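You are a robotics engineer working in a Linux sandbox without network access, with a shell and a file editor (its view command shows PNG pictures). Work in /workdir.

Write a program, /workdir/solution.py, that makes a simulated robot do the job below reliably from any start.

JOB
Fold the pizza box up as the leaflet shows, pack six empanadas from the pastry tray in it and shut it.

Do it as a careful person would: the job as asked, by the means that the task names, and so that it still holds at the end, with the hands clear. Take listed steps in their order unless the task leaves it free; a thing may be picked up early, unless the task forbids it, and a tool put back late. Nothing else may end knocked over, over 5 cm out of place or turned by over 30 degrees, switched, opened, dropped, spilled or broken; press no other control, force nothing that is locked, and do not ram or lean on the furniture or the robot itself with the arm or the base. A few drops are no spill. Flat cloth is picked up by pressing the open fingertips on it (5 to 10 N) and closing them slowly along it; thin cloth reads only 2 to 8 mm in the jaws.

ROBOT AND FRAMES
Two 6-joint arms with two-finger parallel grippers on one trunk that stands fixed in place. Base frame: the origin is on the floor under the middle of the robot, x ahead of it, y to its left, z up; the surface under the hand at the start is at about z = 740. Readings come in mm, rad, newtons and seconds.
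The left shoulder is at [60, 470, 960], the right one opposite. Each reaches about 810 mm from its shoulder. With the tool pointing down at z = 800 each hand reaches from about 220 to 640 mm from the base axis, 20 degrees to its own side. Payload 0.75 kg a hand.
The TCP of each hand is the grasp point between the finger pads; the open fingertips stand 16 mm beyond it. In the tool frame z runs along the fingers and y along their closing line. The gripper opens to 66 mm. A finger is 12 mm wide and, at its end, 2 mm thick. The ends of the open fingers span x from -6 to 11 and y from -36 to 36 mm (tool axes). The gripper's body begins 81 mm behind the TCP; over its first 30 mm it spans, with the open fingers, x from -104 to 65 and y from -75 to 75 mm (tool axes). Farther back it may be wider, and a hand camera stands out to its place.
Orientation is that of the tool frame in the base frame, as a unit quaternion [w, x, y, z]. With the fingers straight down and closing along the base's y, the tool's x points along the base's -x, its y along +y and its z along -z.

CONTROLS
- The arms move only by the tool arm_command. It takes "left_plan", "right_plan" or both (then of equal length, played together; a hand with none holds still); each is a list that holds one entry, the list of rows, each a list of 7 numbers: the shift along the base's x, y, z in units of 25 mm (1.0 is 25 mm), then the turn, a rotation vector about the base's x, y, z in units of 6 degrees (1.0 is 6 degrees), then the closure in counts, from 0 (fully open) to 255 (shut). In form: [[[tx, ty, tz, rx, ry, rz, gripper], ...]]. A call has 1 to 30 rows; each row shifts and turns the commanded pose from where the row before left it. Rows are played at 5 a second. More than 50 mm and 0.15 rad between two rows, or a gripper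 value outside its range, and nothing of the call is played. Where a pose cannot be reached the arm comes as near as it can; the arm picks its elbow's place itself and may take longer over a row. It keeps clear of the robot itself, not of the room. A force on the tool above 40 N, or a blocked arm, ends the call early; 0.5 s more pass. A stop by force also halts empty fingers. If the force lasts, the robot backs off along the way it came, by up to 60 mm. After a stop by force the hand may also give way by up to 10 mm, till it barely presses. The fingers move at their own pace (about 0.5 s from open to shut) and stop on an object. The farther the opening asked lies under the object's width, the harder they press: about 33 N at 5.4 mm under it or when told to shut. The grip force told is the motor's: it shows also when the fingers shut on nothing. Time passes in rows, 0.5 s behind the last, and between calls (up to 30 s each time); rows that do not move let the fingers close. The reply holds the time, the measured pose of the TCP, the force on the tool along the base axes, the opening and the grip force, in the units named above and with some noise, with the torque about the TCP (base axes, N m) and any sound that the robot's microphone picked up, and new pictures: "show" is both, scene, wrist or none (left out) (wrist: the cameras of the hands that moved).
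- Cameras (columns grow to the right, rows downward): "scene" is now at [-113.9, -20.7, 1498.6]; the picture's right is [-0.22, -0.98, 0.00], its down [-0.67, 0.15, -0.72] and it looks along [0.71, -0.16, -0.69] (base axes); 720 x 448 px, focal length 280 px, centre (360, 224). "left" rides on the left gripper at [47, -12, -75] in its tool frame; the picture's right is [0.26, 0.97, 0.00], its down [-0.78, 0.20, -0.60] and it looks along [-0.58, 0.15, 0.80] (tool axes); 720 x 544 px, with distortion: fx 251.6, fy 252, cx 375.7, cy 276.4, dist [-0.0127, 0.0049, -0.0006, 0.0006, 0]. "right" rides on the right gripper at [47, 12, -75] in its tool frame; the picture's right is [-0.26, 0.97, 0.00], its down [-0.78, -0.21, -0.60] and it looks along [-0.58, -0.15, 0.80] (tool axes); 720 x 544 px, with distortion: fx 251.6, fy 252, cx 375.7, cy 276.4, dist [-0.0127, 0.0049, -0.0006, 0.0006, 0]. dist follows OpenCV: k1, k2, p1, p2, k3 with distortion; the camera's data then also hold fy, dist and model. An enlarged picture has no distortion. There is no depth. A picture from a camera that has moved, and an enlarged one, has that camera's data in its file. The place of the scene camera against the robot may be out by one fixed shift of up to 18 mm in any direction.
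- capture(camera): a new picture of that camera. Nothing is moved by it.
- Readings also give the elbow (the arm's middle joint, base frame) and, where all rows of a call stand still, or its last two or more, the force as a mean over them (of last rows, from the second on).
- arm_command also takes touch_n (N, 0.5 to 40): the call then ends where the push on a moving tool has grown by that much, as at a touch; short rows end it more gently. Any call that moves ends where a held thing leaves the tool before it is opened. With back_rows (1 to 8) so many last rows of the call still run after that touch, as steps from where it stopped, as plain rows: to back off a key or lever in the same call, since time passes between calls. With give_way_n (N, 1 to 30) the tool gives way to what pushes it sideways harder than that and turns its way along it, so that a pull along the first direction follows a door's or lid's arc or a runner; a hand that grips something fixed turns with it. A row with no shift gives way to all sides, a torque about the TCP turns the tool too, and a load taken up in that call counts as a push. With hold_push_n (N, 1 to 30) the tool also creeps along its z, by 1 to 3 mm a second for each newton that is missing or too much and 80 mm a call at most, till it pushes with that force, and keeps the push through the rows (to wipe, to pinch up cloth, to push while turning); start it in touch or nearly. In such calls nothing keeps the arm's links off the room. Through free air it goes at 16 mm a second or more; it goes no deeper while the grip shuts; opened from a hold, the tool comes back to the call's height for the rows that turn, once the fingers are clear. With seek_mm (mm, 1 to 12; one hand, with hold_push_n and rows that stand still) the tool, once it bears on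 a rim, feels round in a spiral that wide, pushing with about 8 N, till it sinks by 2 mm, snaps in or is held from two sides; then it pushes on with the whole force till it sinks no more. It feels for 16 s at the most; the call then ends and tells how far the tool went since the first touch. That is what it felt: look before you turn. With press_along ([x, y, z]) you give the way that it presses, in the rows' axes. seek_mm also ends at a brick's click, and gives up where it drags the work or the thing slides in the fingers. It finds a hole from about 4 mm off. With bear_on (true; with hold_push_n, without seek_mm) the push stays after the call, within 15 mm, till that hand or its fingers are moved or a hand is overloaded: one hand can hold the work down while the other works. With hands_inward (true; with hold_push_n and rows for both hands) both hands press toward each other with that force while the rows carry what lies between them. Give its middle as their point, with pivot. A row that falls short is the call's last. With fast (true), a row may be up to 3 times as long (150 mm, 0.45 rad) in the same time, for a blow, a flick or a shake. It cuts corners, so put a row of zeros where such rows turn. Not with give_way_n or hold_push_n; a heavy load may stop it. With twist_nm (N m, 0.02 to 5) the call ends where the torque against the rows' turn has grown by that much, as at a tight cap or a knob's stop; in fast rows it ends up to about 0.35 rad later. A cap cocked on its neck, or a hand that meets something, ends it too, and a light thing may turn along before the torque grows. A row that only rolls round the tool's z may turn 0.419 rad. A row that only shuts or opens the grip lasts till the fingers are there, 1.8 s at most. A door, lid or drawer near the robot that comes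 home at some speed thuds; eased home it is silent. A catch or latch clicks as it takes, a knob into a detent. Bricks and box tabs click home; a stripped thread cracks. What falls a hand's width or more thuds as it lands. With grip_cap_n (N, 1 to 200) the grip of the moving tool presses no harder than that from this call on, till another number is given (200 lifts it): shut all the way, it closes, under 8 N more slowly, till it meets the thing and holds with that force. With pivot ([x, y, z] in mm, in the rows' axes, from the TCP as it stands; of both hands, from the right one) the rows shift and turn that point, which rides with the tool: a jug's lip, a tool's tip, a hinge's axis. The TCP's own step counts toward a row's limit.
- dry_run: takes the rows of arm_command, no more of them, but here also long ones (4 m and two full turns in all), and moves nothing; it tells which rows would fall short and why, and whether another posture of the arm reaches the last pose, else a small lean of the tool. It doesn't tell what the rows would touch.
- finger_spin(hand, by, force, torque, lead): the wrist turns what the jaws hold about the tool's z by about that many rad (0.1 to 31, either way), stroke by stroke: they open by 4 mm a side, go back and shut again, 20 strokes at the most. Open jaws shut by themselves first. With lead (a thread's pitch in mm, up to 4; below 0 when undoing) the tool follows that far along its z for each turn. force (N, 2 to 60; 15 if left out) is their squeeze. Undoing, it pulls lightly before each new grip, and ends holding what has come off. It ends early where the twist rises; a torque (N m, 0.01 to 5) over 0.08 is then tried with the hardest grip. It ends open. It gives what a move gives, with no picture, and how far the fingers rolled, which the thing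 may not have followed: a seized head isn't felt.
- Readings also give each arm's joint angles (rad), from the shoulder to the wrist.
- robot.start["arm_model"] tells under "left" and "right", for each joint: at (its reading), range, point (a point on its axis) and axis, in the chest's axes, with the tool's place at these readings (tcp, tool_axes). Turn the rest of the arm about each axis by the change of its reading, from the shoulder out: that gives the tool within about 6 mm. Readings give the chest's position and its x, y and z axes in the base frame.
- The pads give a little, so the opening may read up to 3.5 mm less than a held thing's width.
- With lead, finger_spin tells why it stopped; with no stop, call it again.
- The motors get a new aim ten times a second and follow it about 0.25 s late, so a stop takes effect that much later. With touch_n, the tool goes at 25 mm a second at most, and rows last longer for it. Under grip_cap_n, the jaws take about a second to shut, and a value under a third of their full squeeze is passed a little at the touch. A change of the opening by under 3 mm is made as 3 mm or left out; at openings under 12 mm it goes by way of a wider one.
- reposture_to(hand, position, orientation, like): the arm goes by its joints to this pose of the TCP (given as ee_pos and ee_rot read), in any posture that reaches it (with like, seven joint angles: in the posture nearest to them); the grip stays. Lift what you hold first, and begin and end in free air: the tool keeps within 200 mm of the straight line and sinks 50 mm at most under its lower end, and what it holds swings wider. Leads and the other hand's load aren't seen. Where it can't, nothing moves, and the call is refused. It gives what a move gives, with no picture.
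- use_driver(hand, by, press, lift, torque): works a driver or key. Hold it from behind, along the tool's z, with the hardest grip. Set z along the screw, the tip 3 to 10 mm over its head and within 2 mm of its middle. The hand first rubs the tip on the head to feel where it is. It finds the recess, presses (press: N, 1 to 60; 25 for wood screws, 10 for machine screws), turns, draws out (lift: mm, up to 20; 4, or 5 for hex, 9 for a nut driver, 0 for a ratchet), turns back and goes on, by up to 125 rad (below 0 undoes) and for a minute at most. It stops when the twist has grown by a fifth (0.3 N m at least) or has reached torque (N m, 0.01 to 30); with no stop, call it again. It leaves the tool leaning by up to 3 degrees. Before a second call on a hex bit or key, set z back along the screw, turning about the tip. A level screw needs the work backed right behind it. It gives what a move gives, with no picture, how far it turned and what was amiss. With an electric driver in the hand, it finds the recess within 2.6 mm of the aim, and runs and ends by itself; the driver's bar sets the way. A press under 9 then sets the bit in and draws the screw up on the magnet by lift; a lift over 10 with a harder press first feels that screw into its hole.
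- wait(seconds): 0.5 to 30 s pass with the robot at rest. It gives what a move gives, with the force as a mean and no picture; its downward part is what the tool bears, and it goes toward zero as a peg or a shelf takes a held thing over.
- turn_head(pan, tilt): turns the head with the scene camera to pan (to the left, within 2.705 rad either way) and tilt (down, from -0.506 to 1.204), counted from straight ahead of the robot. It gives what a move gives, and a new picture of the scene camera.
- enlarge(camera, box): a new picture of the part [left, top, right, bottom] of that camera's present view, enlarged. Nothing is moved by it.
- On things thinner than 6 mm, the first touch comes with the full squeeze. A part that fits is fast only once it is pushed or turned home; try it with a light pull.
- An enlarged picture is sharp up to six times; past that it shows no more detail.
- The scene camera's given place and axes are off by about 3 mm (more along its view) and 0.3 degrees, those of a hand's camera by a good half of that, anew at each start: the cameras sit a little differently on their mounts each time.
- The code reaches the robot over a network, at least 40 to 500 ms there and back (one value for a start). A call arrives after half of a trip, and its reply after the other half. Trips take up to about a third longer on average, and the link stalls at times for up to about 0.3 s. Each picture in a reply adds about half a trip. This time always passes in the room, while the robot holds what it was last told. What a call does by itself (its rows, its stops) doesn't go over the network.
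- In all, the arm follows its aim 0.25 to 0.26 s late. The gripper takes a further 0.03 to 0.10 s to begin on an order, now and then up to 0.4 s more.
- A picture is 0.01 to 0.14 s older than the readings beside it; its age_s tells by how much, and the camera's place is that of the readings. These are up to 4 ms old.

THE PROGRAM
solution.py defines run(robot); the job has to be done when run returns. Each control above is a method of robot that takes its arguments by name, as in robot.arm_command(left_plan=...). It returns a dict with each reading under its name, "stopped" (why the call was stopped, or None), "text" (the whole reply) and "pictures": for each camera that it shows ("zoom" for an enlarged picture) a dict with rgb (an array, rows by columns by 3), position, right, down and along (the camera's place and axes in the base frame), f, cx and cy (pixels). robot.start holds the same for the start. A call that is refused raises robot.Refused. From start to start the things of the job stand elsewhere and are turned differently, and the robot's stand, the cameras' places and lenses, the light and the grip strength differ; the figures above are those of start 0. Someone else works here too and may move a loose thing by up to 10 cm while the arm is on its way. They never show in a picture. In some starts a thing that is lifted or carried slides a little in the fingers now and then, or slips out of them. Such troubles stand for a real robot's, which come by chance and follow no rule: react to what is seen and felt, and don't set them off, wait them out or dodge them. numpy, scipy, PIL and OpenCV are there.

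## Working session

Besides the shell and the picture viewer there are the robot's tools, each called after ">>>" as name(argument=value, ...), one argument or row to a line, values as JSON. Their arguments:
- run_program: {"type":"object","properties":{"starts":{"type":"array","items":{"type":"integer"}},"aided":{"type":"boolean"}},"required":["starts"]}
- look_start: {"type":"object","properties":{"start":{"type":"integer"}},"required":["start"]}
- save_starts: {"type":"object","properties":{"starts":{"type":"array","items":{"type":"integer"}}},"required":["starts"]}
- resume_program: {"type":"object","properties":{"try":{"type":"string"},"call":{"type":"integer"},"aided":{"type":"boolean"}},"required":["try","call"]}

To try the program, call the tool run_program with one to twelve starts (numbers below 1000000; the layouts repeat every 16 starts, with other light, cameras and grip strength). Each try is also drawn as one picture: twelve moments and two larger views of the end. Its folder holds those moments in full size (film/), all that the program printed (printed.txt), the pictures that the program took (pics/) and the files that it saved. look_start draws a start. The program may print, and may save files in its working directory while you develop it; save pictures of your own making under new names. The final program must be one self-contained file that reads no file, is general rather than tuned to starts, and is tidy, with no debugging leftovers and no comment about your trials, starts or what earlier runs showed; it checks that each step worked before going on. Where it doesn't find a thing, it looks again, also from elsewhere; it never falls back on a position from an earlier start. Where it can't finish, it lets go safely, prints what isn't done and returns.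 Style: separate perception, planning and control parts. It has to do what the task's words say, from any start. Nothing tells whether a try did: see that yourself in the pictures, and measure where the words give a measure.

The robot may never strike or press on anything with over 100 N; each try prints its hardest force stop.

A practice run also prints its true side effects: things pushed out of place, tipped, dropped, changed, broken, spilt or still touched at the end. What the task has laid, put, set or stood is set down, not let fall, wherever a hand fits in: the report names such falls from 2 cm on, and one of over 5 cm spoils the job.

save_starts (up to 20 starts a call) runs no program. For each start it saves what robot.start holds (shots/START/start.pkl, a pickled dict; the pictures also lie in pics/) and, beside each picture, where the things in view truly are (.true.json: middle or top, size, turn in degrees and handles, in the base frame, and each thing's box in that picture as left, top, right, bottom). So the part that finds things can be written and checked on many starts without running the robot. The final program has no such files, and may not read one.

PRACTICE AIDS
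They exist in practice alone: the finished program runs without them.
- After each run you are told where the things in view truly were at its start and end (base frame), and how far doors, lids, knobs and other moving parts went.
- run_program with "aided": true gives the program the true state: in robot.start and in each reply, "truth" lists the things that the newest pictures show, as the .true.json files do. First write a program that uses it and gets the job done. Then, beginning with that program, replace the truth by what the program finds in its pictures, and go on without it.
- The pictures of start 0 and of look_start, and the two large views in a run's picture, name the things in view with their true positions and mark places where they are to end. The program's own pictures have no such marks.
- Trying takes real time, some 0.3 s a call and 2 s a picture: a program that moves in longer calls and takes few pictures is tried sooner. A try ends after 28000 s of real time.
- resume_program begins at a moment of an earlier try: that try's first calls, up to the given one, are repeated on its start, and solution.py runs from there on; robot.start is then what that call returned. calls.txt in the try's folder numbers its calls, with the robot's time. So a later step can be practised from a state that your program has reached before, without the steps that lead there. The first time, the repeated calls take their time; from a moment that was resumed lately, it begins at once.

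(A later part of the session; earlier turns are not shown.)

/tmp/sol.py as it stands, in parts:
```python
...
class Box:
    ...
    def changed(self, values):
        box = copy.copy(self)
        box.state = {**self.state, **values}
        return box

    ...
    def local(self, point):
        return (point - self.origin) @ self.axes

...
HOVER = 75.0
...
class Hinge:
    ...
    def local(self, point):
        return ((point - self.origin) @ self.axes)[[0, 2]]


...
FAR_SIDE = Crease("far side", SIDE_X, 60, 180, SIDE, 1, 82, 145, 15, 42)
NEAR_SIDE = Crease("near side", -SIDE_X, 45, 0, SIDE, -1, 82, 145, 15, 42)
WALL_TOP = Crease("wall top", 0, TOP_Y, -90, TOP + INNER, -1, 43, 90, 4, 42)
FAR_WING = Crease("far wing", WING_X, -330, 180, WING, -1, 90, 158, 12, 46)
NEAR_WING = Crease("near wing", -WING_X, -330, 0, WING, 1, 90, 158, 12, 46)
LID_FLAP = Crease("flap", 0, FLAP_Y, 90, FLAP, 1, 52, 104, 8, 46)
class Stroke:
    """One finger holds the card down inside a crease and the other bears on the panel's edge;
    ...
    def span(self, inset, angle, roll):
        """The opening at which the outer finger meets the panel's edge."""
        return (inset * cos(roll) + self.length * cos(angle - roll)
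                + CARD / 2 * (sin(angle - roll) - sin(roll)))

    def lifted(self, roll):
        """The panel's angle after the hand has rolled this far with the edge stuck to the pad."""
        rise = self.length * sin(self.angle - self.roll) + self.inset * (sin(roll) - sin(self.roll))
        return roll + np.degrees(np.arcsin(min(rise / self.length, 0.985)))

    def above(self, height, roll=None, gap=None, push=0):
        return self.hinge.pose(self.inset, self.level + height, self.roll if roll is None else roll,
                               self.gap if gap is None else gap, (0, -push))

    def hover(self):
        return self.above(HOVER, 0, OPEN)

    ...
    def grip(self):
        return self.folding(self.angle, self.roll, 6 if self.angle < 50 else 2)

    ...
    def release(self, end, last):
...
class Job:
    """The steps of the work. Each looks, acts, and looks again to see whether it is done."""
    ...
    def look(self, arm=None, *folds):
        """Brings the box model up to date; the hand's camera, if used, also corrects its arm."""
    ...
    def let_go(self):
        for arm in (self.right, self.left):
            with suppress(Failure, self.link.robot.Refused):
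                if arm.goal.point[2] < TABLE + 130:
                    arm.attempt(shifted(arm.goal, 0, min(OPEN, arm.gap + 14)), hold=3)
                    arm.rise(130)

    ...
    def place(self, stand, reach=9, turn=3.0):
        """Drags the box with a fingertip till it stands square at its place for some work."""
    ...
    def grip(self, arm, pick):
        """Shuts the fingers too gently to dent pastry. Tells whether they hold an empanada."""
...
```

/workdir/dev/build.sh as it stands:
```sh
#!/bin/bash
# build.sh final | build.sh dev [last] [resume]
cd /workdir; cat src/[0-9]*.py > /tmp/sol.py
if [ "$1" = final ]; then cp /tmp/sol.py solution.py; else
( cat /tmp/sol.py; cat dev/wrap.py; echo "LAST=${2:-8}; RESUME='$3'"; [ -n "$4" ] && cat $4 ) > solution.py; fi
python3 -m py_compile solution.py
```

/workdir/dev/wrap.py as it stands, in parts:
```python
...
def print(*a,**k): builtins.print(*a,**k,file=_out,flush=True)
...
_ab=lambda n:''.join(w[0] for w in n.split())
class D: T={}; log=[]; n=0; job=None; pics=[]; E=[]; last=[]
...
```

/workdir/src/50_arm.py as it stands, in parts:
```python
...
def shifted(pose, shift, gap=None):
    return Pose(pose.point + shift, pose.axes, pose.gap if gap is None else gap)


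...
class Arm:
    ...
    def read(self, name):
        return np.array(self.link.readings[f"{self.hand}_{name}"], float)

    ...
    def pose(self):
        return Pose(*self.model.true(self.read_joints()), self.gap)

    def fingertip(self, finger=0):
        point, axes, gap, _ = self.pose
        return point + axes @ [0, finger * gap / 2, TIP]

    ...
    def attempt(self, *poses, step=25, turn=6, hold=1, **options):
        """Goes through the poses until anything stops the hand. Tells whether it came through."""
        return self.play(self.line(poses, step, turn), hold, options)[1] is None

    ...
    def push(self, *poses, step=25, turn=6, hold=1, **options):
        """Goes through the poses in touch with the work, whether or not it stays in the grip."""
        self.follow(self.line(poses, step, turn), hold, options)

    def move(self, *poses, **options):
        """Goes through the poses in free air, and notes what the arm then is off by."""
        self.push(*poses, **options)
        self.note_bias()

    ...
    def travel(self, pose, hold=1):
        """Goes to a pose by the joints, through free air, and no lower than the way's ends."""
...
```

```bash
cd /workdir; for d in runs/063*; do echo $d; grep -h -E "^T |stop|BL|Trace" $d/out.txt | cut -c1-170; done
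```

```text
runs/063_start13
T fw  N8 P21 r1 dx-2.0 roll-2.4,0.9 dz-2.6 lift3.5 g61.2,61.2 n6,6 F-12,17 1.1:3.7 2.4:3.8 4.0:3.8 5.5:3.8 8.5:3.8 11.6:3.8 
T fw  N16 P21 r1 dx-0.7 roll-2.6,1.2 dz-2.8 lift4.1 g62.6,62.3 n16,15 F-11,17 1.1:4.6 2.5:4.6 4.0:4.6 5.6:4.6 8.6:4.6 11.6:4.6 
T fw  N25 P28 r1 dx-5.3 roll-2.6,1.3 dz-2.6 lift3.6 g58.7,50.4 n5,4 F-11,21 1.1:4.1 2.5:4.1 4.0:4.1 5.6:4.1 8.6:3.4 11.6:3.4 
T fw  N8 P21 r4 dx-2.6 roll-2.5,4.1 dz-2.7 lift7.0 g62.3,61.6 n8,7 F-11,18 1.1:7.2 2.5:7.3 4.0:7.3 5.6:7.3 8.6:7.3 11.7:7.3 
T fw  N16 P21 r4 dx-0.6 roll-2.4,4.0 dz-2.5 lift6.5 g60.1,59.4 n9,15 F-12,15 1.1:6.8 2.5:6.9 4.0:6.9 5.6:6.9 8.6:6.9 11.7:6.9 
T fw  N25 P28 r4 dx-1.3 roll-2.3,4.6 dz-2.4 lift6.8 g61.6,61.2 n20,25 F-10,23 1.1:7.2 2.4:7.8 4.0:7.8 5.5:7.8 8.6:7.8 11.6:7.8 
T fw  N16 P21 r8 dx-0.4 roll-2.2,7.9 dz-2.4 lift9.8 g63.4,53.3 n16,0 F-3,20 1.6:0.0 
   stop#189 right hand): the force on the tool passed its limit at 40 N 
T fw  N25 P28 r8 dx0.3 roll-2.9,-2.9 dz-3.3 lift0.0 g65.5,65.5 n0,0 F1,6 0.0:-0.1 STOP
T f   N8 P21 r1 dx-1.9 roll-2.6,1.1 dz-2.8 lift3.9 g61.9,61.6 n9,8 F-5,20 1.2:4.0 2.5:4.2 4.0:4.2 5.6:4.2 8.6:4.2 11.7:4.2 
T f   N16 P21 r1 dx-2.4 roll-2.6,0.8 dz-2.7 lift3.6 g60.8,60.5 n17,15 F-3,23 1.1:4.2 2.5:4.2 4.0:4.2 5.6:4.2 8.6:4.2 11.6:4.2 
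T f   N25 P28 r1 dx-1.1 roll-2.1,1.3 dz-2.3 lift3.6 g60.8,56.2 n16,9 F-6,24 1.7:4.5 3.0:4.5 4.5:4.5 6.1:4.5 9.2:4.5 12.2:4.5 
T f   N8 P21 r4 dx-1.1 roll-2.5,4.0 dz-2.6 lift6.7 g60.1,59.8 n9,8 F-2,21 1.1:7.3 2.5:7.4 4.0:7.4 5.6:7.4 8.6:7.4 11.7:7.4 
T f   N16 P21 r4 dx-1.8 roll-2.4,4.3 dz-2.6 lift7.0 g61.9,61.6 n17,14 F-6,20 1.3:7.6 2.6:7.7 4.2:7.7 5.8:7.7 8.8:7.7 11.8:7.7 
T f   N25 P28 r4 dx-1.4 roll-2.5,4.3 dz-2.7 lift7.4 g62.6,61.9 n20,26 F-6,24 1.5:7.8 2.8:7.8 4.3:7.8 5.9:7.8 8.9:7.8 12.0:7.8 
T f   N16 P21 r8 dx-0.6 roll-2.5,8.4 dz-2.7 lift11.7 g62.6,61.6 n16,16 F-6,20 1.9:12.4 3.3:12.4 4.8:12.4 6.3:12.4 9.4:12.4 12.4:12.4 
T f   N25 P28 r8 dx0.0 roll-2.3,8.1 dz-2.4 lift10.6 g61.6,58.0 n16,16 F-3,27 1.9:14.7 3.2:14.7 4.7:14.7 6.3:14.7 9.3:14.7 12.4:14.7 
runs/063_start4
T fw  N8 P21 r1 dx0.1 roll-2.3,1.4 dz-2.5 lift3.9 g61.0,61.0 n9,8 F-8,20 1.0:4.1 2.1:4.1 3.3:4.1 4.4:4.1 7.1:4.1 9.7:4.1 
T fw  N16 P21 r1 dx-0.9 roll-2.1,1.3 dz-2.2 lift3.5 g60.2,59.9 n16,15 F-8,21 1.0:4.4 2.1:4.4 3.2:4.4 4.4:4.4 7.1:4.4 9.7:4.4 
T fw  N25 P28 r1 dx-2.1 roll-2.0,1.6 dz-2.1 lift3.6 g61.0,58.3 n16,18 F-13,22 1.0:4.6 2.1:4.8 3.3:4.8 4.4:4.8 7.1:4.8 9.8:4.8 
T fw  N8 P21 r4 dx-0.5 roll-2.5,4.4 dz-2.7 lift6.9 g62.1,61.6 n8,6 F-8,21 1.0:7.2 2.1:7.7 3.3:7.7 4.4:7.7 7.1:7.7 9.7:7.7 
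T fw  N16 P21 r4 dx-3.6 roll-2.0,4.4 dz-2.1 lift6.5 g58.9,58.3 n8,14 F-11,18 0.9:7.2 2.0:7.4 3.2:7.4 4.4:7.4 7.0:7.3 9.7:7.3 
T fw  N25 P28 r4 dx-2.2 roll-2.1,4.7 dz-2.2 lift7.1 g61.0,60.5 n16,23 F-10,25 0.9:7.7 2.0:7.8 3.2:7.8 4.3:7.8 7.0:7.8 9.7:7.8 
T fw  N16 P21 r8 dx-4.1 roll-2.7,7.7 dz-2.8 lift9.5 g58.6,50.2 n6,0 F-3,20 1.7:0.0 
T fw  N25 P28 r8 dx-2.5 roll-2.1,8.3 dz-2.3 lift10.5 g60.2,56.7 n13,19 F-11,24 1.7:10.6 2.9:10.6 4.1:10.6 5.3:10.6 8.2:10.6 10.8:10.6 
T f   N8 P21 r1 dx-0.7 roll-2.7,1.3 dz-2.9 lift4.1 g62.1,61.8 n9,8 F-4,22 1.0:4.2 2.1:4.4 3.3:4.4 4.5:4.4 7.1:4.4 9.9:4.4 
T f   N16 P21 r1 dx-2.1 roll-2.5,0.9 dz-2.7 lift3.5 g62.4,62.1 n16,15 F-5,22 1.0:4.2 2.1:4.2 3.3:4.2 4.4:4.2 7.1:4.2 9.8:4.2 
T f   N25 P28 r1 dx-1.1 roll-2.3,1.4 dz-2.5 lift3.8 g62.1,61.8 n19,25 F-5,25 0.9:4.6 2.0:4.8 3.2:4.8 4.4:4.8 7.0:4.8 9.7:4.8 
T f   N8 P21 r4 dx-0.9 roll-2.7,3.8 dz-2.9 lift6.9 g62.4,62.1 n10,7 F-5,20 1.0:7.6 2.2:7.7 3.3:7.7 4.5:7.7 7.2:7.7 9.8:7.7 
T f   N16 P21 r4 dx-1.9 roll-2.8,3.9 dz-3.0 lift7.1 g61.6,61.0 n15,15 F-2,26 1.2:7.3 2.3:7.3 3.5:7.3 4.6:7.3 7.3:7.3 9.9:7.3 
T f   N25 P28 r4 dx-1.9 roll-2.7,4.2 dz-2.9 lift7.0 g61.6,58.1 n17,18 F-9,18 1.1:7.3 2.2:7.5 3.4:7.5 4.5:7.5 7.2:7.5 9.8:7.4 
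T f   N16 P21 r8 dx-1.8 roll-2.4,7.8 dz-2.6 lift9.5 g61.3,51.3 n15,0 F-0,20 1.7:0.1 
T f   N25 P28 r8 dx-1.7 roll-2.4,8.3 dz-2.6 lift11.1 g62.1,61.0 n16,22 F-4,29 1.2:11.9 2.3:12.2 3.4:12.2 4.6:12.2 7.2:12.2 9.9:12.2 
runs/063_start9
T fw  N8 P21 r1 dx-2.5 roll-2.4,1.3 dz-2.5 lift3.8 g60.1,60.0 n6,6 F-12,18 1.0:3.9 2.1:3.9 3.4:3.9 4.7:3.9 7.4:3.9 10.2:3.9 
T fw  N16 P21 r1 dx-5.3 roll-2.5,0.7 dz-2.5 lift3.0 g57.6,57.1 n4,14 F-6,21 1.0:3.4 2.2:3.7 3.4:3.7 4.7:3.7 7.5:3.7 10.2:3.7 
T fw  N25 P28 r1 dx-2.2 roll-2.2,1.8 dz-2.4 lift4.2 g60.9,60.4 n16,24 F-15,20 1.0:4.9 2.2:4.9 3.5:4.9 4.7:4.9 7.5:4.9 10.2:4.9 
T fw  N8 P21 r4 dx-0.4 roll-2.3,4.5 dz-2.5 lift6.9 g61.5,60.9 n6,8 F-9,20 1.0:6.7 2.1:6.8 3.4:6.8 4.7:6.8 7.4:6.8 10.2:6.8 
T fw  N16 P21 r4 dx-4.0 roll-2.5,4.1 dz-2.6 lift6.6 g59.1,58.6 n7,13 F-10,17 1.0:6.8 2.2:6.9 3.5:6.9 4.7:6.9 7.5:6.9 10.3:6.8 
T fw  N25 P28 r4 dx-2.6 roll-1.8,4.4 dz-1.9 lift6.2 g60.0,59.5 n15,23 F-13,24 1.0:7.0 2.2:7.2 3.4:7.2 4.7:7.2 7.4:7.2 10.2:7.2 
T fw  N16 P21 r8 dx-4.2 roll-2.4,7.9 dz-2.5 lift9.4 g58.6,50.8 n5,0 F-7,18 1.7:0.0 
T fw  N25 P28 r8 dx-4.2 roll-2.5,7.6 dz-2.6 lift10.0 g58.6,50.0 n4,0 F-10,24 1.2:9.5 2.4:0.1 
T f   N8 P21 r1 dx-0.8 roll-2.8,1.2 dz-3.0 lift4.2 g61.3,61.0 n6,5 F-6,17 1.0:4.5 2.2:4.5 3.4:4.5 4.7:4.5 7.5:4.5 10.2:4.5 
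T f   N16 P21 r1 dx-1.1 roll-2.3,1.3 dz-2.4 lift3.8 g61.8,61.5 n16,15 F-6,17 1.1:4.6 2.2:4.7 3.5:4.7 4.8:4.7 7.5:4.7 10.3:4.7 
T f   N25 P28 r1 dx-0.8 roll-2.2,1.3 dz-2.3 lift3.4 g60.3,55.0 n15,8 F-6,22 1.0:4.3 2.2:4.5 3.4:4.5 4.7:4.5 7.5:4.5 10.2:4.5 
T f   N8 P21 r4 dx-2.3 roll-2.8,3.8 dz-3.0 lift6.7 g60.8,60.3 n9,7 F-4,21 1.0:7.4 2.2:7.6 3.4:7.6 4.7:7.6 7.5:7.6 10.2:7.6 
T f   N16 P21 r4 dx-1.6 roll-2.8,4.0 dz-3.0 lift7.1 g61.9,61.3 n16,13 F-5,21 1.0:7.4 2.2:7.6 3.5:7.6 4.7:7.6 7.5:7.6 10.3:7.6 
T f   N25 P28 r4 dx-2.2 roll-2.7,3.9 dz-2.8 lift6.8 g60.9,60.2 n16,23 F-7,23 1.0:7.3 2.1:7.3 3.4:7.3 4.7:7.3 7.4:7.3 10.2:7.3 
T f   N16 P21 r8 dx-1.6 roll-2.4,8.1 dz-2.6 lift11.1 g61.6,60.5 n16,15 F-7,18 1.8:11.9 2.9:11.9 4.2:11.9 5.5:11.9 8.3:11.9 11.0:11.9 
T f   N25 P28 r8 dx-1.8 roll-2.5,8.0 dz-2.7 lift10.8 g61.4,58.3 n15,18 F-6,26 1.2:14.4 2.3:14.5 3.6:14.5 4.9:14.5 7.6:14.5 10.4:14.5 
```

```bash
cd /workdir; cat > dev/x6.py <<'E'

VAR=[dict(n='A',calls=9,rows=2,lat=0,shut=1),dict(n='B',calls=1,rows=30,lat=0,shut=1),dict(n='C',calls=1,rows=15,lat=6,shut=1),dict(n='D',calls=5,rows=2,lat=0,shut=0)]
def trial(job,crease,v):
    arm=job.right; st=Stroke(job.box.changed({crease.panel:0.0}),crease,100); h=st.hinge; r0=st.roll
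    arm.travel(st.above(HOVER)); arm.move(st.above(14))
    arm.push(st.above(3),st.above(-0.5),st.above(-0.5,push=9),step=4)
    x,st.level=h.local(arm.fingertip(h.finger)); x0=x-st.inset; st.inset=min(x,st.inset+1)
    def P(r,sq):
        gap=st.span(st.inset,st.lifted(r),r); return h.pose(st.inset,st.level,r,gap,(v['lat'],-st.PUSH),0 if v['shut'] else gap-sq)
    ok=arm.attempt(st.above(0,push=st.PUSH),st.grip()) and arm.attempt(P(r0,9),hold=2,grip_cap_n=10) if 0 else arm.attempt(st.above(0,push=st.PUSH),st.grip(),P(r0,9),hold=3,grip_cap_n=10)
    n0=arm.read('finger_force'); g0=arm.gap
    x2,_=h.local(arm.fingertip(h.finger)); dx=x2-st.inset; st.inset=min(st.inset,x2+1)
    rolls=np.linspace(r0,28,v['calls']*v['rows']+1)[1:].reshape(v['calls'],-1); S=[]
    for rr in rolls:
        if not ok: break
        ok=arm.attempt(*[P(r,9) for r in rr],hold=0,show='wrist'); F=arm.read('force')@h.axes; xx,zz=h.local(arm.fingertip(h.finger))
        T=D.T.get(crease.panel,np.nan)+(D.T['inner wall'] if crease is WALL_TOP else 0)
        S.append(f"{T:.0f}/{st.lifted(rr[-1]):.0f}"); last=f"g{arm.gap:.0f} n{arm.read('finger_force'):.0f} F{F[0]:.0f},{F[2]:.0f} x{xx-st.inset:.1f} z{zz-st.level:.1f}"
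        if T<.5*st.lifted(rr[-1])-2: break
    s=f"{v['n']} {_ab(crease.panel):3} x{x0:.1f} dx{dx:.1f} g{g0:.0f} n{n0:.0f} {' '.join(S)} {last if S else ''} {'' if ok else 'STOP'}"
    with suppress(Blocked):
        arm.push(shifted(arm.goal,0,66)._replace(wrench=arm.goal.wrench),*st.release(st.lifted(rr[-1]),max(20,rr[-1]))[2:],hold=0,grip_cap_n=12)
    arm.move(st.hover(),hold=2,grip_cap_n=200)
    job.look(arm,{crease.panel:np.arange(-3,80,3.0)}); print('T',s,'rest',round(D.T.get(crease.panel),1),f'#{D.n}')
def expt(job):
    k=int(abs(job.link.robot.start['right_joint angles'][0])*1e3)%4
    for i,(c,stand) in enumerate(((FAR_SIDE,'far side'),(NEAR_SIDE,'near side'),(WALL_TOP,'wall top'),(FAR_WING,'lid'),(NEAR_WING,'lid'),(LID_FLAP,'lid'))):
        job.place(stand,14,5); job.right.travel(Stroke(job.box,c,70).hover(),hold=2); job.look(job.right)
        for j in range(3):
            try: trial(job,c,VAR[(i+k+j)%4])
            except Blocked as e: print('BL',e); job.let_go(); job.look()
            if D.T[c.panel]>3: break
Job.steps=lambda self:[('survey',self.survey),('x',lambda:expt(self))]
E
bash dev/build.sh dev 1 '' dev/x6.py
```

```text
(no output)
```

>>> run_program(
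  starts=[4,5,6,9,13],
  aided=true,
)

```text
start 4: the program ran to its end; ended at 494 s after 238 calls; force stops 0; side effects: none; picture: runs/064_start4/film.png
truly, at the start (base frame, mm): pizza box middle [473.0, -325.0, 741.0], turned -169.0 degrees; empanada middle [582.0, 160.0, 758.0], turned -93.0 degrees; pizza box inside top [473.0, -327.0, 743.0], turned -169.0 degrees; empanada middle [500.0, 168.0, 758.0], turned -97.0 degrees; empanada middle [406.0, 60.0, 758.0], turned -98.0 degrees; empanada middle [489.0, 52.0, 758.0], turned -92.0 degrees; empanada middle [571.0, 44.0, 758.0], turned -99.0 degrees; empanada middle [417.0, 176.0, 758.0], turned -91.0 degrees; pizza box wall top middle [440.0, -164.0, 741.0], turned to -0.0 degrees (shut 90.0, open 0.0); pizza box inner wall middle [435.0, -138.0, 741.0], turned to 0.0 degrees (shut 90.0, open 0.0); pizza box front wall middle [446.0, -192.0, 741.0], turned to -0.0 degrees (shut 90.0, open 0.0); pizza box right front ear middle [298.0, -220.0, 741.0], turned to 0.0 degrees (shut 90.0, open 0.0); pastry tray middle [495.0, 110.0, 746.0], turned -95.0 degrees; pizza box right side middle [324.0, -355.0, 741.0], turned to 0.0 degrees (shut 90.0, open 0.0); pizza box left front ear middle [594.0, -161.0, 741.0], turned to 0.0 degrees (shut 90.0, open 0.0); pizza box left side middle [621.0, -296.0, 741.0], turned to 0.0 degrees (shut 90.0, open 0.0)
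truly, at the end (base frame, mm): pizza box middle [419.0, -343.0, 742.0], turned -176.0 degrees; empanada middle [582.0, 160.0, 758.0], turned -93.0 degrees; pizza box inside top [419.0, -345.0, 743.0], turned -176.0 degrees; empanada middle [500.0, 168.0, 758.0], turned -97.0 degrees; empanada middle [406.0, 60.0, 758.0], turned -98.0 degrees; empanada middle [489.0, 52.0, 758.0], turned -92.0 degrees; empanada middle [571.0, 44.0, 758.0], turned -99.0 degrees; empanada middle [417.0, 176.0, 758.0], turned -91.0 degrees; pizza box lid flap middle [450.0, -736.0, 742.0], turned to 0.0 degrees (shut 90.0, open 0.0); pizza box lid middle [440.0, -609.0, 741.0], turned to 0.0 degrees (shut 90.0, open 0.0); pizza box left lid wing middle [581.0, -602.0, 742.0], turned to 0.1 degrees (shut 90.0, open 0.0); pizza box right lid wing middle [299.0, -624.0, 742.0], turned to 0.1 degrees (shut 90.0, open 0.0); pizza box back wall middle [430.0, -479.0, 742.0], turned to -0.0 degrees (shut 90.0, open 0.0); pizza box left back ear middle [580.0, -466.0, 745.0], turned to 0.0 degrees (shut 90.0, open 0.0); pizza box right back ear middle [279.0, -490.0, 742.0], turned to 0.1 degrees (shut 90.0, open 0.0); pizza box left side middle [570.0, -331.0, 745.0], turned to 7.4 degrees (shut 90.0, open 0.0)
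truly, parts that move: pizza box wall top turns from 90 (shut) to 0 (open) degrees: -0 at the start, -0 to 19.7 on the way, 3.4 at the end; pizza box inner wall turns from 90 (shut) to 0 (open) degrees: 0 at the start, -1 to 14.3 on the way, -1 at the end; pizza box front wall turns from 90 (shut) to 0 (open) degrees: -0 at the start, -0.1 to 0.1 on the way, 0 at the end; pizza box right front ear turns from 90 (shut) to 0 (open) degrees: 0 at the start, 0 to 0.1 on the way, 0.1 at the end; pizza box right side turns from 90 (shut) to 0 (open) degrees: 0 at the start, 0 to 8.1 on the way, 0.1 at the end; pizza box left front ear turns from 90 (shut) to 0 (open) degrees: 0 at the start, 0 to 0 on the way, 0 at the end; pizza box left side turns from 90 (shut) to 0 (open) degrees: 0 at the start, 0 to 7.4 on the way, 7.4 at the end; pizza box right lid wing turns from 90 (shut) to 0 (open) degrees: 0 at the start, 0 to 10 on the way, 0.1 at the end

start 5: the program ran to its end; ended at 508 s after 243 calls; force stops 2, the hardest at 51 N; side effects: none; picture: runs/064_start5/film.png
truly, at the start (base frame, mm): pizza box middle [397.0, -354.0, 741.0], turned 180.0 degrees; empanada middle [448.0, -16.0, 758.0], turned -89.0 degrees; pizza box inside top [397.0, -356.0, 743.0], turned 180.0 degrees; empanada middle [531.0, -18.0, 758.0], turned -96.0 degrees; empanada middle [368.0, 103.0, 758.0], turned -88.0 degrees; empanada middle [365.0, -13.0, 758.0], turned -95.0 degrees; empanada middle [534.0, 98.0, 758.0], turned -90.0 degrees; empanada middle [451.0, 100.0, 758.0], turned -94.0 degrees; pizza box front wall middle [397.0, -218.0, 741.0], turned to -0.0 degrees (shut 90.0, open 0.0); pizza box wall top middle [397.0, -190.0, 741.0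], turned to -0.0 degrees (shut 90.0, open 0.0); pizza box inner wall middle [397.0, -163.0, 741.0], turned to 0.0 degrees (shut 90.0, open 0.0); pizza box right front ear middle [246.0, -216.0, 741.0], turned to 0.0 degrees (shut 90.0, open 0.0); pizza box right side middle [245.0, -354.0, 741.0], turned to 0.0 degrees (shut 90.0, open 0.0); pizza box left front ear middle [548.0, -217.0, 741.0], turned to 0.0 degrees (shut 90.0, open 0.0); pizza box left side middle [548.0, -354.0, 741.0], turned to 0.0 degrees (shut 90.0, open 0.0); pastry tray middle [450.0, 42.0, 746.0], turned -92.0 degrees
truly, at the end (base frame, mm): pizza box middle [418.0, -330.0, 742.0], turned 178.0 degrees; empanada middle [448.0, -16.0, 758.0], turned -89.0 degrees; pizza box inside top [418.0, -332.0, 743.0], turned 178.0 degrees; empanada middle [531.0, -18.0, 758.0], turned -96.0 degrees; empanada middle [368.0, 103.0, 758.0], turned -88.0 degrees; empanada middle [365.0, -13.0, 758.0], turned -95.0 degrees; empanada middle [534.0, 98.0, 758.0], turned -90.0 degrees; empanada middle [451.0, 100.0, 758.0], turned -94.0 degrees; pizza box lid flap middle [406.0, -723.0, 747.0], turned to 15.5 degrees (shut 90.0, open 0.0); pizza box lid middle [410.0, -597.0, 741.0], turned to 0.0 degrees (shut 90.0, open 0.0); pizza box left lid wing middle [551.0, -605.0, 742.0], turned to 0.1 degrees (shut 90.0, open 0.0); pizza box right lid wing middle [268.0, -596.0, 742.0], turned to 0.2 degrees (shut 90.0, open 0.0); pizza box back wall middle [414.0, -466.0, 742.0], turned to -0.0 degrees (shut 90.0, open 0.0); pizza box left back ear middle [564.0, -470.0, 747.0], turned to 0.0 degrees (shut 90.0, open 0.0); pizza box right back ear middle [263.0, -461.0, 742.0], turned to 0.1 degrees (shut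 90.0, open 0.0); pizza box left side middle [568.0, -335.0, 747.0], turned to 11.9 degrees (shut 90.0, open 0.0)
truly, parts that move: pizza box front wall turns from 90 (shut) to 0 (open) degrees: -0 at the start, -0.1 to 0.1 on the way, -0 at the end; pizza box wall top turns from 90 (shut) to 0 (open) degrees: -0 at the start, -0 to 21.8 on the way, 5 at the end; pizza box inner wall turns from 90 (shut) to 0 (open) degrees: 0 at the start, -1 to 14.2 on the way, -1 at the end; pizza box right front ear turns from 90 (shut) to 0 (open) degrees: 0 at the start, 0 to 0 on the way, 0 at the end; pizza box right side turns from 90 (shut) to 0 (open) degrees: 0 at the start, 0 to 12.7 on the way, 0.1 at the end; pizza box left front ear turns from 90 (shut) to 0 (open) degrees: 0 at the start, 0 to 0 on the way, 0 at the end; pizza box left side turns from 90 (shut) to 0 (open) degrees: 0 at the start, 0 to 34.2 on the way, 11.9 at the end; pizza box lid turns from 90 (shut) to 0 (open) degrees: 0 at the start, 0 to 0 on the way, 0 at the end

start 6: the program ran to its end; ended at 534 s after 239 calls; force stops 0; side effects: none; picture: runs/064_start6/film.png
truly, at the start (base frame, mm): pizza box middle [403.0, -372.0, 741.0], turned -178.0 degrees; empanada middle [327.0, -11.0, 758.0], turned -92.0 degrees; pizza box inside top [403.0, -374.0, 743.0], turned -178.0 degrees; empanada middle [421.0, 96.0, 758.0], turned -93.0 degrees; empanada middle [256.0, 112.0, 758.0], turned -91.0 degrees; empanada middle [410.0, -19.0, 758.0], turned -99.0 degrees; empanada middle [338.0, 104.0, 758.0], turned -97.0 degrees; empanada middle [245.0, -3.0, 758.0], turned -98.0 degrees; pastry tray middle [333.0, 46.0, 746.0], turned -95.0 degrees; pizza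 box front wall middle [398.0, -236.0, 741.0], turned to -0.0 degrees (shut 90.0, open 0.0); pizza box wall top middle [397.0, -208.0, 741.0], turned to -0.0 degrees (shut 90.0, open 0.0); pizza box inner wall middle [396.0, -181.0, 741.0], turned to 0.0 degrees (shut 90.0, open 0.0); pizza box right side middle [251.0, -378.0, 741.0], turned to 0.0 degrees (shut 90.0, open 0.0); pizza box left side middle [554.0, -367.0, 741.0], turned to 0.0 degrees (shut 90.0, open 0.0); pizza box back wall middle [407.0, -508.0, 741.0], turned to -0.0 degrees (shut 90.0, open 0.0); pizza box right front ear middle [247.0, -240.0, 741.0], turned to 0.0 degrees (shut 90.0, open 0.0)
truly, at the end (base frame, mm): pizza box middle [426.0, -327.0, 742.0], turned 178.0 degrees; empanada middle [327.0, -11.0, 758.0], turned -92.0 degrees; pizza box inside top [426.0, -329.0, 743.0], turned 178.0 degrees; empanada middle [421.0, 96.0, 758.0], turned -93.0 degrees; empanada middle [256.0, 112.0, 758.0], turned -91.0 degrees; empanada middle [410.0, -19.0, 758.0], turned -99.0 degrees; empanada middle [338.0, 104.0, 758.0], turned -97.0 degrees; empanada middle [245.0, -3.0, 758.0], turned -98.0 degrees; pizza box lid flap middle [413.0, -720.0, 748.0], turned to 18.4 degrees (shut 90.0, open 0.0); pizza box lid middle [417.0, -594.0, 741.0], turned to 0.0 degrees (shut 90.0, open 0.0); pizza box left lid wing middle [558.0, -603.0, 742.0], turned to 0.1 degrees (shut 90.0, open 0.0); pizza box right lid wing middle [276.0, -593.0, 742.0], turned to 0.1 degrees (shut 90.0, open 0.0); pizza box back wall middle [422.0, -464.0, 742.0], turned to -0.0 degrees (shut 90.0, open 0.0); pizza box left back ear middle [573.0, -468.0, 742.0], turned to 0.1 degrees (shut 90.0, open 0.0); pizza box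 right back ear middle [271.0, -458.0, 747.0], turned to 0.1 degrees (shut 90.0, open 0.0); pizza box left side middle [578.0, -333.0, 742.0], turned to 0.1 degrees (shut 90.0, open 0.0)
truly, parts that move: pizza box front wall turns from 90 (shut) to 0 (open) degrees: -0 at the start, -0 to 0.1 on the way, 0 at the end; pizza box wall top turns from 90 (shut) to 0 (open) degrees: -0 at the start, -0 to 21 on the way, 3.8 at the end; pizza box inner wall turns from 90 (shut) to 0 (open) degrees: 0 at the start, -1.2 to 14.4 on the way, -1.2 at the end; pizza box right side turns from 90 (shut) to 0 (open) degrees: 0 at the start, 0 to 35.5 on the way, 12.1 at the end; pizza box left side turns from 90 (shut) to 0 (open) degrees: 0 at the start, 0 to 12.8 on the way, 0.1 at the end; pizza box back wall turns from 90 (shut) to 0 (open) degrees: -0 at the start, -0 to -0 on the way, -0 at the end; pizza box right front ear turns from 90 (shut) to 0 (open) degrees: 0 at the start, 0 to 0 on the way, 0 at the end; pizza box left front ear turns from 90 (shut) to 0 (open) degrees: 0 at the start, 0 to 0 on the way, 0 at the end

start 9: the program ran to its end; ended at 522 s after 250 calls; force stops 3, the hardest at 56 N; side effects: none; picture: runs/064_start9/film.png
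truly, at the start (base frame, mm): pizza box middle [373.0, -314.0, 741.0], turned 172.0 degrees; empanada middle [408.0, 30.0, 758.0], turned -97.0 degrees; pizza box inside top [373.0, -315.0, 743.0], turned 172.0 degrees; empanada middle [414.0, 146.0, 758.0], turned -91.0 degrees; empanada middle [248.0, 155.0, 758.0], turned -89.0 degrees; empanada middle [325.0, 34.0, 758.0], turned -90.0 degrees; empanada middle [331.0, 150.0, 758.0], turned -95.0 degrees; empanada middle [242.0, 39.0, 758.0], turned -96.0 degrees; pastry tray middle [328.0, 92.0, 746.0], turned -93.0 degrees; pizza box front wall middle [392.0, -179.0, 741.0], turned to -0.0 degrees (shut 90.0, open 0.0); pizza box wall top middle [396.0, -151.0, 741.0], turned to -0.0 degrees (shut 90.0, open 0.0); pizza box inner wall middle [400.0, -124.0, 741.0], turned to 0.0 degrees (shut 90.0, open 0.0); pizza box left front ear middle [542.0, -198.0, 741.0], turned to 0.0 degrees (shut 90.0, open 0.0); pizza box left side middle [523.0, -335.0, 741.0], turned to 0.0 degrees (shut 90.0, open 0.0); pizza box right front ear middle [243.0, -157.0, 741.0], turned to 0.0 degrees (shut 90.0, open 0.0); pizza box right side middle [224.0, -293.0, 741.0], turned to 0.0 degrees (shut 90.0, open 0.0)
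truly, at the end (base frame, mm): pizza box middle [432.0, -333.0, 742.0], turned -177.0 degrees; empanada middle [408.0, 30.0, 758.0], turned -97.0 degrees; pizza box inside top [432.0, -335.0, 743.0], turned -177.0 degrees; empanada middle [414.0, 146.0, 758.0], turned -91.0 degrees; empanada middle [248.0, 155.0, 758.0], turned -89.0 degrees; empanada middle [325.0, 34.0, 758.0], turned -90.0 degrees; empanada middle [331.0, 150.0, 758.0], turned -95.0 degrees; empanada middle [242.0, 39.0, 758.0], turned -96.0 degrees; pizza box lid flap middle [450.0, -726.0, 742.0], turned to 0.1 degrees (shut 90.0, open 0.0); pizza box lid middle [444.0, -600.0, 741.0], turned to 0.0 degrees (shut 90.0, open 0.0); pizza box left lid wing middle [586.0, -597.0, 742.0], turned to 0.0 degrees (shut 90.0, open 0.0); pizza box right lid wing middle [303.0, -610.0, 742.0], turned to 0.3 degrees (shut 90.0, open 0.0); pizza box back wall middle [438.0, -469.0, 741.0], turned to 0.0 degrees (shut 90.0, open 0.0); pizza box left back ear middle [588.0, -462.0, 748.0], turned to 1.2 degrees (shut 90.0, open 0.0); pizza box right back ear middle [288.0, -475.0, 742.0], turned to 0.1 degrees (shut 90.0, open 0.0); pizza box left side middle [583.0, -326.0, 747.0], turned to 13.1 degrees (shut 90.0, open 0.0)
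truly, parts that move: pizza box front wall turns from 90 (shut) to 0 (open) degrees: -0 at the start, -0 to 0.1 on the way, 0 at the end; pizza box wall top turns from 90 (shut) to 0 (open) degrees: -0 at the start, -0 to 19.3 on the way, 3.4 at the end; pizza box inner wall turns from 90 (shut) to 0 (open) degrees: 0 at the start, -1.1 to 14.2 on the way, -1.1 at the end; pizza box left front ear turns from 90 (shut) to 0 (open) degrees: 0 at the start, 0 to 0 on the way, 0 at the end; pizza box left side turns from 90 (shut) to 0 (open) degrees: 0 at the start, 0 to 36.5 on the way, 13.1 at the end; pizza box right front ear turns from 90 (shut) to 0 (open) degrees: 0 at the start, 0 to 0.2 on the way, 0.2 at the end; pizza box right side turns from 90 (shut) to 0 (open) degrees: 0 at the start, 0 to 12.1 on the way, 0.2 at the end; pizza box back wall turns from 90 (shut) to 0 (open) degrees: -0 at the start, -0.1 to -0 on the way, 0 at the end

start 13: the program ran to its end; ended at 481 s after 206 calls; force stops 0; side effects: none; picture: runs/064_start13/film.png
truly, at the start (base frame, mm): pizza box middle [311.0, -311.0, 741.0], turned -176.0 degrees; empanada middle [258.0, 29.0, 758.0], turned -90.0 degrees; pizza box inside top [311.0, -313.0, 743.0], turned -176.0 degrees; empanada middle [423.0, 37.0, 758.0], turned -91.0 degrees; empanada middle [341.0, 33.0, 758.0], turned -84.0 degrees; empanada middle [335.0, 149.0, 758.0], turned -89.0 degrees; empanada middle [418.0, 153.0, 758.0], turned -85.0 degrees; empanada middle [252.0, 145.0, 758.0], turned -83.0 degrees; pastry tray middle [338.0, 91.0, 746.0], turned -87.0 degrees; pizza box front wall middle [302.0, -175.0, 741.0], turned to -0.0 degrees (shut 90.0, open 0.0); pizza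 box left front ear middle [452.0, -164.0, 741.0], turned to 0.0 degrees (shut 90.0, open 0.0); pizza box wall top middle [300.0, -147.0, 741.0], turned to -0.0 degrees (shut 90.0, open 0.0); pizza box inner wall middle [298.0, -120.0, 741.0], turned to 0.0 degrees (shut 90.0, open 0.0); pizza box left side middle [462.0, -301.0, 741.0], turned to 0.0 degrees (shut 90.0, open 0.0); pizza box leaflet middle [670.0, -224.0, 873.0], turned -94.0 degrees; pizza box right side middle [160.0, -322.0, 741.0], turned to 0.0 degrees (shut 90.0, open 0.0)
truly, at the end (base frame, mm): pizza box middle [436.0, -342.0, 742.0], turned -178.0 degrees; empanada middle [258.0, 29.0, 758.0], turned -90.0 degrees; pizza box inside top [436.0, -344.0, 743.0], turned -178.0 degrees; empanada middle [423.0, 37.0, 758.0], turned -91.0 degrees; empanada middle [341.0, 33.0, 758.0], turned -84.0 degrees; empanada middle [335.0, 149.0, 758.0], turned -89.0 degrees; empanada middle [418.0, 153.0, 758.0], turned -85.0 degrees; empanada middle [252.0, 145.0, 758.0], turned -83.0 degrees; pizza box lid flap middle [452.0, -735.0, 748.0], turned to 18.6 degrees (shut 90.0, open 0.0); pizza box lid middle [447.0, -609.0, 741.0], turned to 0.0 degrees (shut 90.0, open 0.0); pizza box left lid wing middle [588.0, -607.0, 742.0], turned to 0.1 degrees (shut 90.0, open 0.0); pizza box right lid wing middle [306.0, -618.0, 742.0], turned to 0.3 degrees (shut 90.0, open 0.0); pizza box back wall middle [442.0, -478.0, 742.0], turned to -0.0 degrees (shut 90.0, open 0.0); pizza box left back ear middle [592.0, -472.0, 748.0], turned to 0.0 degrees (shut 90.0, open 0.0); pizza box right back ear middle [291.0, -484.0, 745.0], turned to 0.1 degrees (shut 90.0, open 0.0); pizza box left side middle [586.0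, -336.0, 748.0], turned to 14.3 degrees (shut 90.0, open 0.0)
truly, parts that move: pizza box front wall turns from 90 (shut) to 0 (open) degrees: -0 at the start, -0.1 to 0.1 on the way, -0 at the end; pizza box left front ear turns from 90 (shut) to 0 (open) degrees: 0 at the start, 0 to 0 on the way, -0 at the end; pizza box wall top turns from 90 (shut) to 0 (open) degrees: -0 at the start, -0 to 20.6 on the way, 4.9 at the end; pizza box inner wall turns from 90 (shut) to 0 (open) degrees: 0 at the start, -0.7 to 14.2 on the way, -0.7 at the end; pizza box left side turns from 90 (shut) to 0 (open) degrees: 0 at the start, 0 to 14.7 on the way, 14.3 at the end; pizza box right side turns from 90 (shut) to 0 (open) degrees: 0 at the start, 0 to 7.6 on the way, 7.6 at the end; pizza box back wall turns from 90 (shut) to 0 (open) degrees: -0 at the start, -0.1 to -0 on the way, -0 at the end; pizza box lid turns from 90 (shut) to 0 (open) degrees: 0 at the start, 0 to 0.1 on the way, 0 at the end
```

```bash
cd /workdir; for d in runs/064*; do echo $d; grep -h -E "^T |stop|BL|Trace|OOR" $d/out.txt | cut -c1-170; done
```

```text
runs/064_start13
T B fs  x1.5 dx-2.3 g60 n10 12/38 g19 n0 F2,8 x-6.5 z1.0  rest 12.4 #70
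T C ns  x-3.8 dx-1.8 g58 n9 8/36 g40 n0 F-4,11 x-1.9 z1.0  rest 7.6 #88
   !!#114 right hand OOR: row 1 (row 1: the arm can't take that pose from this posture; short by 0.0 mm and 0.052 rad)
T D wt  x-1.0 dx-1.0 g60 n8 7/7 15/14 22/21 29/28 34/35 g54 n6 F-6,12 x-2.9 z0.8  rest 4.9 #118
   !!#136 right hand OOR: row 1 (row 1: the arm can't take that pose from this posture; short by 0.0 mm and 0.052 rad)
T A fw  x1.1 dx-0.7 g63 n10 6/5 11/11 0/16 g49 n1 F1,22 x-1.1 z-0.4  rest 0.1 #140
T B fw  x0.3 dx-0.1 g62 n10 0/47 g0 n0 F-3,13 x-14.9 z-0.0  rest 0.1 #149
T C fw  x2.0 dx-0.6 g63 n10 0/48 g23 n0 F0,18 x-1.7 z-1.0  rest 0.1 #158
T B nw  x-2.5 dx-2.8 g59 n9 0/44 g0 n5 F-4,2 x-28.8 z2.1  rest 0.1 #171
T C nw  x-2.3 dx-3.3 g59 n10 0/44 g19 n0 F-4,6 x-10.6 z1.5  rest 0.1 #180
   !!#187 right hand OOR: row 1 (row 1: the arm can't take that pose from this posture; short by 0.0 mm and 0.052 rad)
T D nw  x-1.8 dx-2.4 g59 n9 9/9 0/18 g50 n0 F-2,18 x-3.5 z0.2  rest 0.3 #191
T C f   x-1.1 dx-1.3 g61 n9 46/45 g55 n8 F-8,17 x-0.3 z0.6  rest 18.6 #203
runs/064_start4
T C fs  x-0.3 dx-2.5 g56 n8 7/37 g19 n0 F2,16 x-4.1 z-0.7  rest 7.4 #64
T D ns  x-0.8 dx-0.6 g62 n8 8/8 0/15 g52 n0 F3,16 x-2.4 z0.5  rest 0.1 #83
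T A ns  x-3.1 dx-2.8 g58 n9 4/4 8/8 0/12 g46 n0 F2,13 x-5.8 z0.3  rest 0.0 #94
T B ns  x-1.3 dx-1.6 g60 n9 0/37 g0 n12 F-4,2 x-30.9 z6.5  rest 0.1 #103
T A wt  x-1.0 dx-0.8 g60 n9 4/4 8/8 12/12 16/16 21/19 25/23 29/27 32/31 34/35 g54 n6 F-9,13 x-3.6 z1.3  rest 3.4 #129
T B fw  x-0.1 dx-0.0 g61 n10 0/47 g0 n19 F-2,15 x-13.9 z0.6  rest 0.1 #148
T C fw  x0.5 dx1.7 g61 n8 0/47 g20 n0 F2,22 x-1.8 z0.8  rest 0.1 #157
T D fw  x-0.7 dx-0.3 g61 n8 10/9 0/19 g53 n0 F-2,20 x0.1 z0.4  rest 0.1 #167
T C nw  x-2.2 dx-0.6 g59 n9 0/45 g19 n0 F-4,3 x-10.5 z0.8  rest 0.2 #180
T D nw  x-0.7 dx-1.5 g60 n8 9/9 0/19 g51 n0 F1,16 x-3.1 z0.2  rest 0.1 #190
T A nw  x-0.9 dx-1.0 g60 n8 5/5 10/10 0/16 g44 n0 F0,13 x-5.5 z-0.0  rest 0.1 #201
T D f   x0.2 dx-2.2 g62 n9 9/9 0/18 g52 n0 F-1,24 x-1.6 z-0.6  rest 0.0 #214
T A f   x-1.1 dx-0.2 g61 n8 5/5 11/10 14/15 0/20 g38 n0 F2,16 x-4.5 z-0.3  rest 0.0 #226
T B f   x-1.4 dx-1.7 g60 n9 0/44 g0 n21 F-2,3 x-17.8 z0.2  rest 0.0 #235
runs/064_start5
T B fs  x1.4 dx-3.1 g59 n8 0/38 g0 n3 F-2,12 x-14.1 z-1.3  rest 0.1 #56
T C fs  x1.9 dx-6.3 g55 n8 34/36 g52 n9 F-11,20 x-0.1 z-0.9  rest 11.9 #65
   stop#78 right hand): the force on the tool passed its limit at 45 N 
T C ns  x-0.5 dx-4.5 g61 n3   STOP rest 0.0 #82
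T D ns  x-0.4 dx-3.4 g59 n9 7/7 0/15 g50 n0 F3,14 x-3.4 z0.2  rest 0.0 #92
   stop#101 right hand): the force on the tool passed its limit at 51 N 
T A ns  x-0.2 dx-2.3 g60 n9 4/4 8/8 13/13 0/17 g44 n1 F2,17 x-4.7 z-0.0  rest 0.1 #104
T D wt  x0.3 dx0.0 g61 n8 8/7 15/14 22/21 30/29 35/36 g56 n6 F-6,15 x-1.3 z1.5  rest 5.0 #126
T A fw  x-0.1 dx-3.4 g59 n9 4/5 10/10 0/15 g47 n1 F-1,22 x-2.0 z-0.2  rest 0.1 #147
T B fw  x-0.2 dx-1.2 g61 n9 0/47 g0 n24 F-8,11 x-18.0 z1.0  rest 0.1 #156
T C fw  x-1.6 dx-3.2 g56 n9 0/44 g14 n0 F2,15 x-7.5 z0.9  rest 0.1 #165
T B nw  x0.2 dx-2.1 g60 n8 0/46 g0 n10 F-4,2 x-25.9 z4.8  rest 0.1 #190
T C nw  x0.0 dx-0.6 g56 n6 0/47 g16 n0 F-4,2 x-14.0 z2.5  rest 0.1 #199
T D nw  x-0.6 dx-2.5 g60 n9 9/9 0/18 g51 n0 F1,11 x-3.9 z0.4  rest 0.2 #209
T C f   x1.7 dx-2.4 g62 n9 1/46 g25 n0 F1,13 x-2.8 z-0.5  rest 0.8 #227
T D f   x-0.4 dx0.2 g62 n8 10/9 19/18 29/28 36/37 40/46 g49 n6 F-4,13 x-2.7 z0.3  rest 15.5 #240
runs/064_start6
T A fs  x-0.5 dx0.2 g60 n8 4/4 9/8 13/13 0/17 g48 n0 F1,19 x-0.6 z0.0  rest 0.1 #59
T B fs  x-0.1 dx-1.4 g60 n8 0/38 g0 n22 F0,11 x-14.1 z-0.3  rest 0.1 #68
T C fs  x0.0 dx0.2 g60 n9 0/38 g10 n0 F2,13 x-6.5 z0.8  rest 0.0 #77
T B ns  x-1.9 dx-2.7 g59 n9 0/36 g0 n3 F-3,3 x-29.1 z5.2  rest 0.1 #107
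T C ns  x-4.7 dx-0.4 g56 n8 36/35 g54 n8 F-12,22 x0.6 z0.7  rest 12.1 #116
   !!#131 right hand OOR: row 1 (row 1: the arm can't take that pose from this posture; short by 0.0 mm and 0.052 rad)
T C wt  x1.0 dx-4.5 g58 n8 35/34 g56 n8 F-8,19 x-0.2 z-0.2  rest 3.7 #135
   !!#152 right hand OOR: row 1 (row 1: the arm can't take that pose from this posture; short by 0.0 mm and 0.052 rad)
T D fw  x0.2 dx-0.2 g62 n8 10/10 0/19 g54 n0 F-1,21 x0.1 z0.0  rest 0.1 #156
T A fw  x-0.2 dx0.1 g62 n8 6/5 11/10 0/16 g46 n1 F0,20 x-0.9 z0.2  rest 0.0 #167
T B fw  x-1.0 dx-0.0 g60 n8 0/46 g0 n0 F-3,10 x-15.3 z0.4  rest 0.1 #176
T A nw  x-3.2 dx-1.9 g59 n8 5/5 10/10 0/15 g44 n1 F3,16 x-3.7 z0.3  rest 0.0 #191
T B nw  x-2.0 dx-2.3 g59 n8 0/45 g0 n7 F-4,1 x-27.6 z3.7  rest 0.2 #200
T C nw  x-1.7 dx-2.0 g57 n6 0/45 g17 n0 F-3,1 x-13.4 z2.1  rest 0.1 #209
T B f   x0.1 dx-3.4 g60 n8 0/44 g0 n0 F0,7 x-20.1 z0.2  rest 0.0 #227
T C f   x-0.7 dx-0.7 g61 n8 46/46 g56 n7 F-7,20 x1.3 z1.0  rest 18.4 #236
runs/064_start9
T C fs  x-0.5 dx-0.5 g60 n8 36/38 g56 n8 F-8,21 x2.8 z-0.1  rest 12.8 #64
T D ns  x-0.8 dx-2.7 g59 n8 7/7 0/15 g50 n1 F1,16 x-4.5 z0.1  rest 0.0 #83
   stop#92 right hand): the force on the tool passed its limit at 56 N 
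T A ns  x-1.2 dx-2.0 g60 n8 4/4 8/8 12/12 0/17 g42 n0 F1,15 x-7.1 z0.6  rest 0.1 #95
   stop#101 right hand): the force on the tool passed its limit at 52 N 
T B ns  x-5.4 dx-1.4 g56 n8 0/35 g0 n0 F-4,2 x-28.4 z5.2  rest 0.2 #104
T A wt  x0.1 dx-0.8 g60 n8 4/4 8/8 12/12 16/16 20/20 24/24 29/28 32/32 33/35 g53 n7 F-9,15 x-2.5 z0.9  rest 3.3 #137
T B fw  x0.5 dx-2.6 g60 n9 0/46 g0 n0 F-4,13 x-14.1 z0.0  rest 0.1 #156
T C fw  x-1.1 dx-0.5 g60 n9 0/46 g16 n0 F1,18 x-4.1 z0.7  rest 0.1 #165
T D fw  x1.5 dx-3.9 g59 n9 8/9 0/18 g52 n0 F-5,20 x-0.6 z-0.4  rest 0.0 #175
T C nw  x-1.5 dx-0.8 g60 n9 0/46 g19 n0 F-3,3 x-12.7 z0.8  rest 0.1 #194
T D nw  x-0.0 dx-2.5 g61 n8 8/9 0/18 g50 n0 F1,16 x-4.8 z0.1  rest 0.3 #204
   stop#211 right hand): the force on the tool passed its limit at 42 N 
T A nw  x-3.4 dx-1.2 g57 n9 5/5 0/10 g46 n0 F-1,21 x-4.9 z0.3  rest 0.3 #214
T D f   x-0.6 dx-0.2 g61 n8 10/9 0/18 g52 n0 F2,20 x-0.3 z-0.1  rest 0.0 #227
T A f   x1.6 dx-1.2 g63 n8 5/5 10/10 0/16 g49 n2 F4,22 x-2.4 z-0.7  rest 0.0 #238
T B f   x-0.7 dx-0.8 g62 n8 0/45 g0 n0 F-1,2 x-19.0 z0.7  rest 0.1 #247
```

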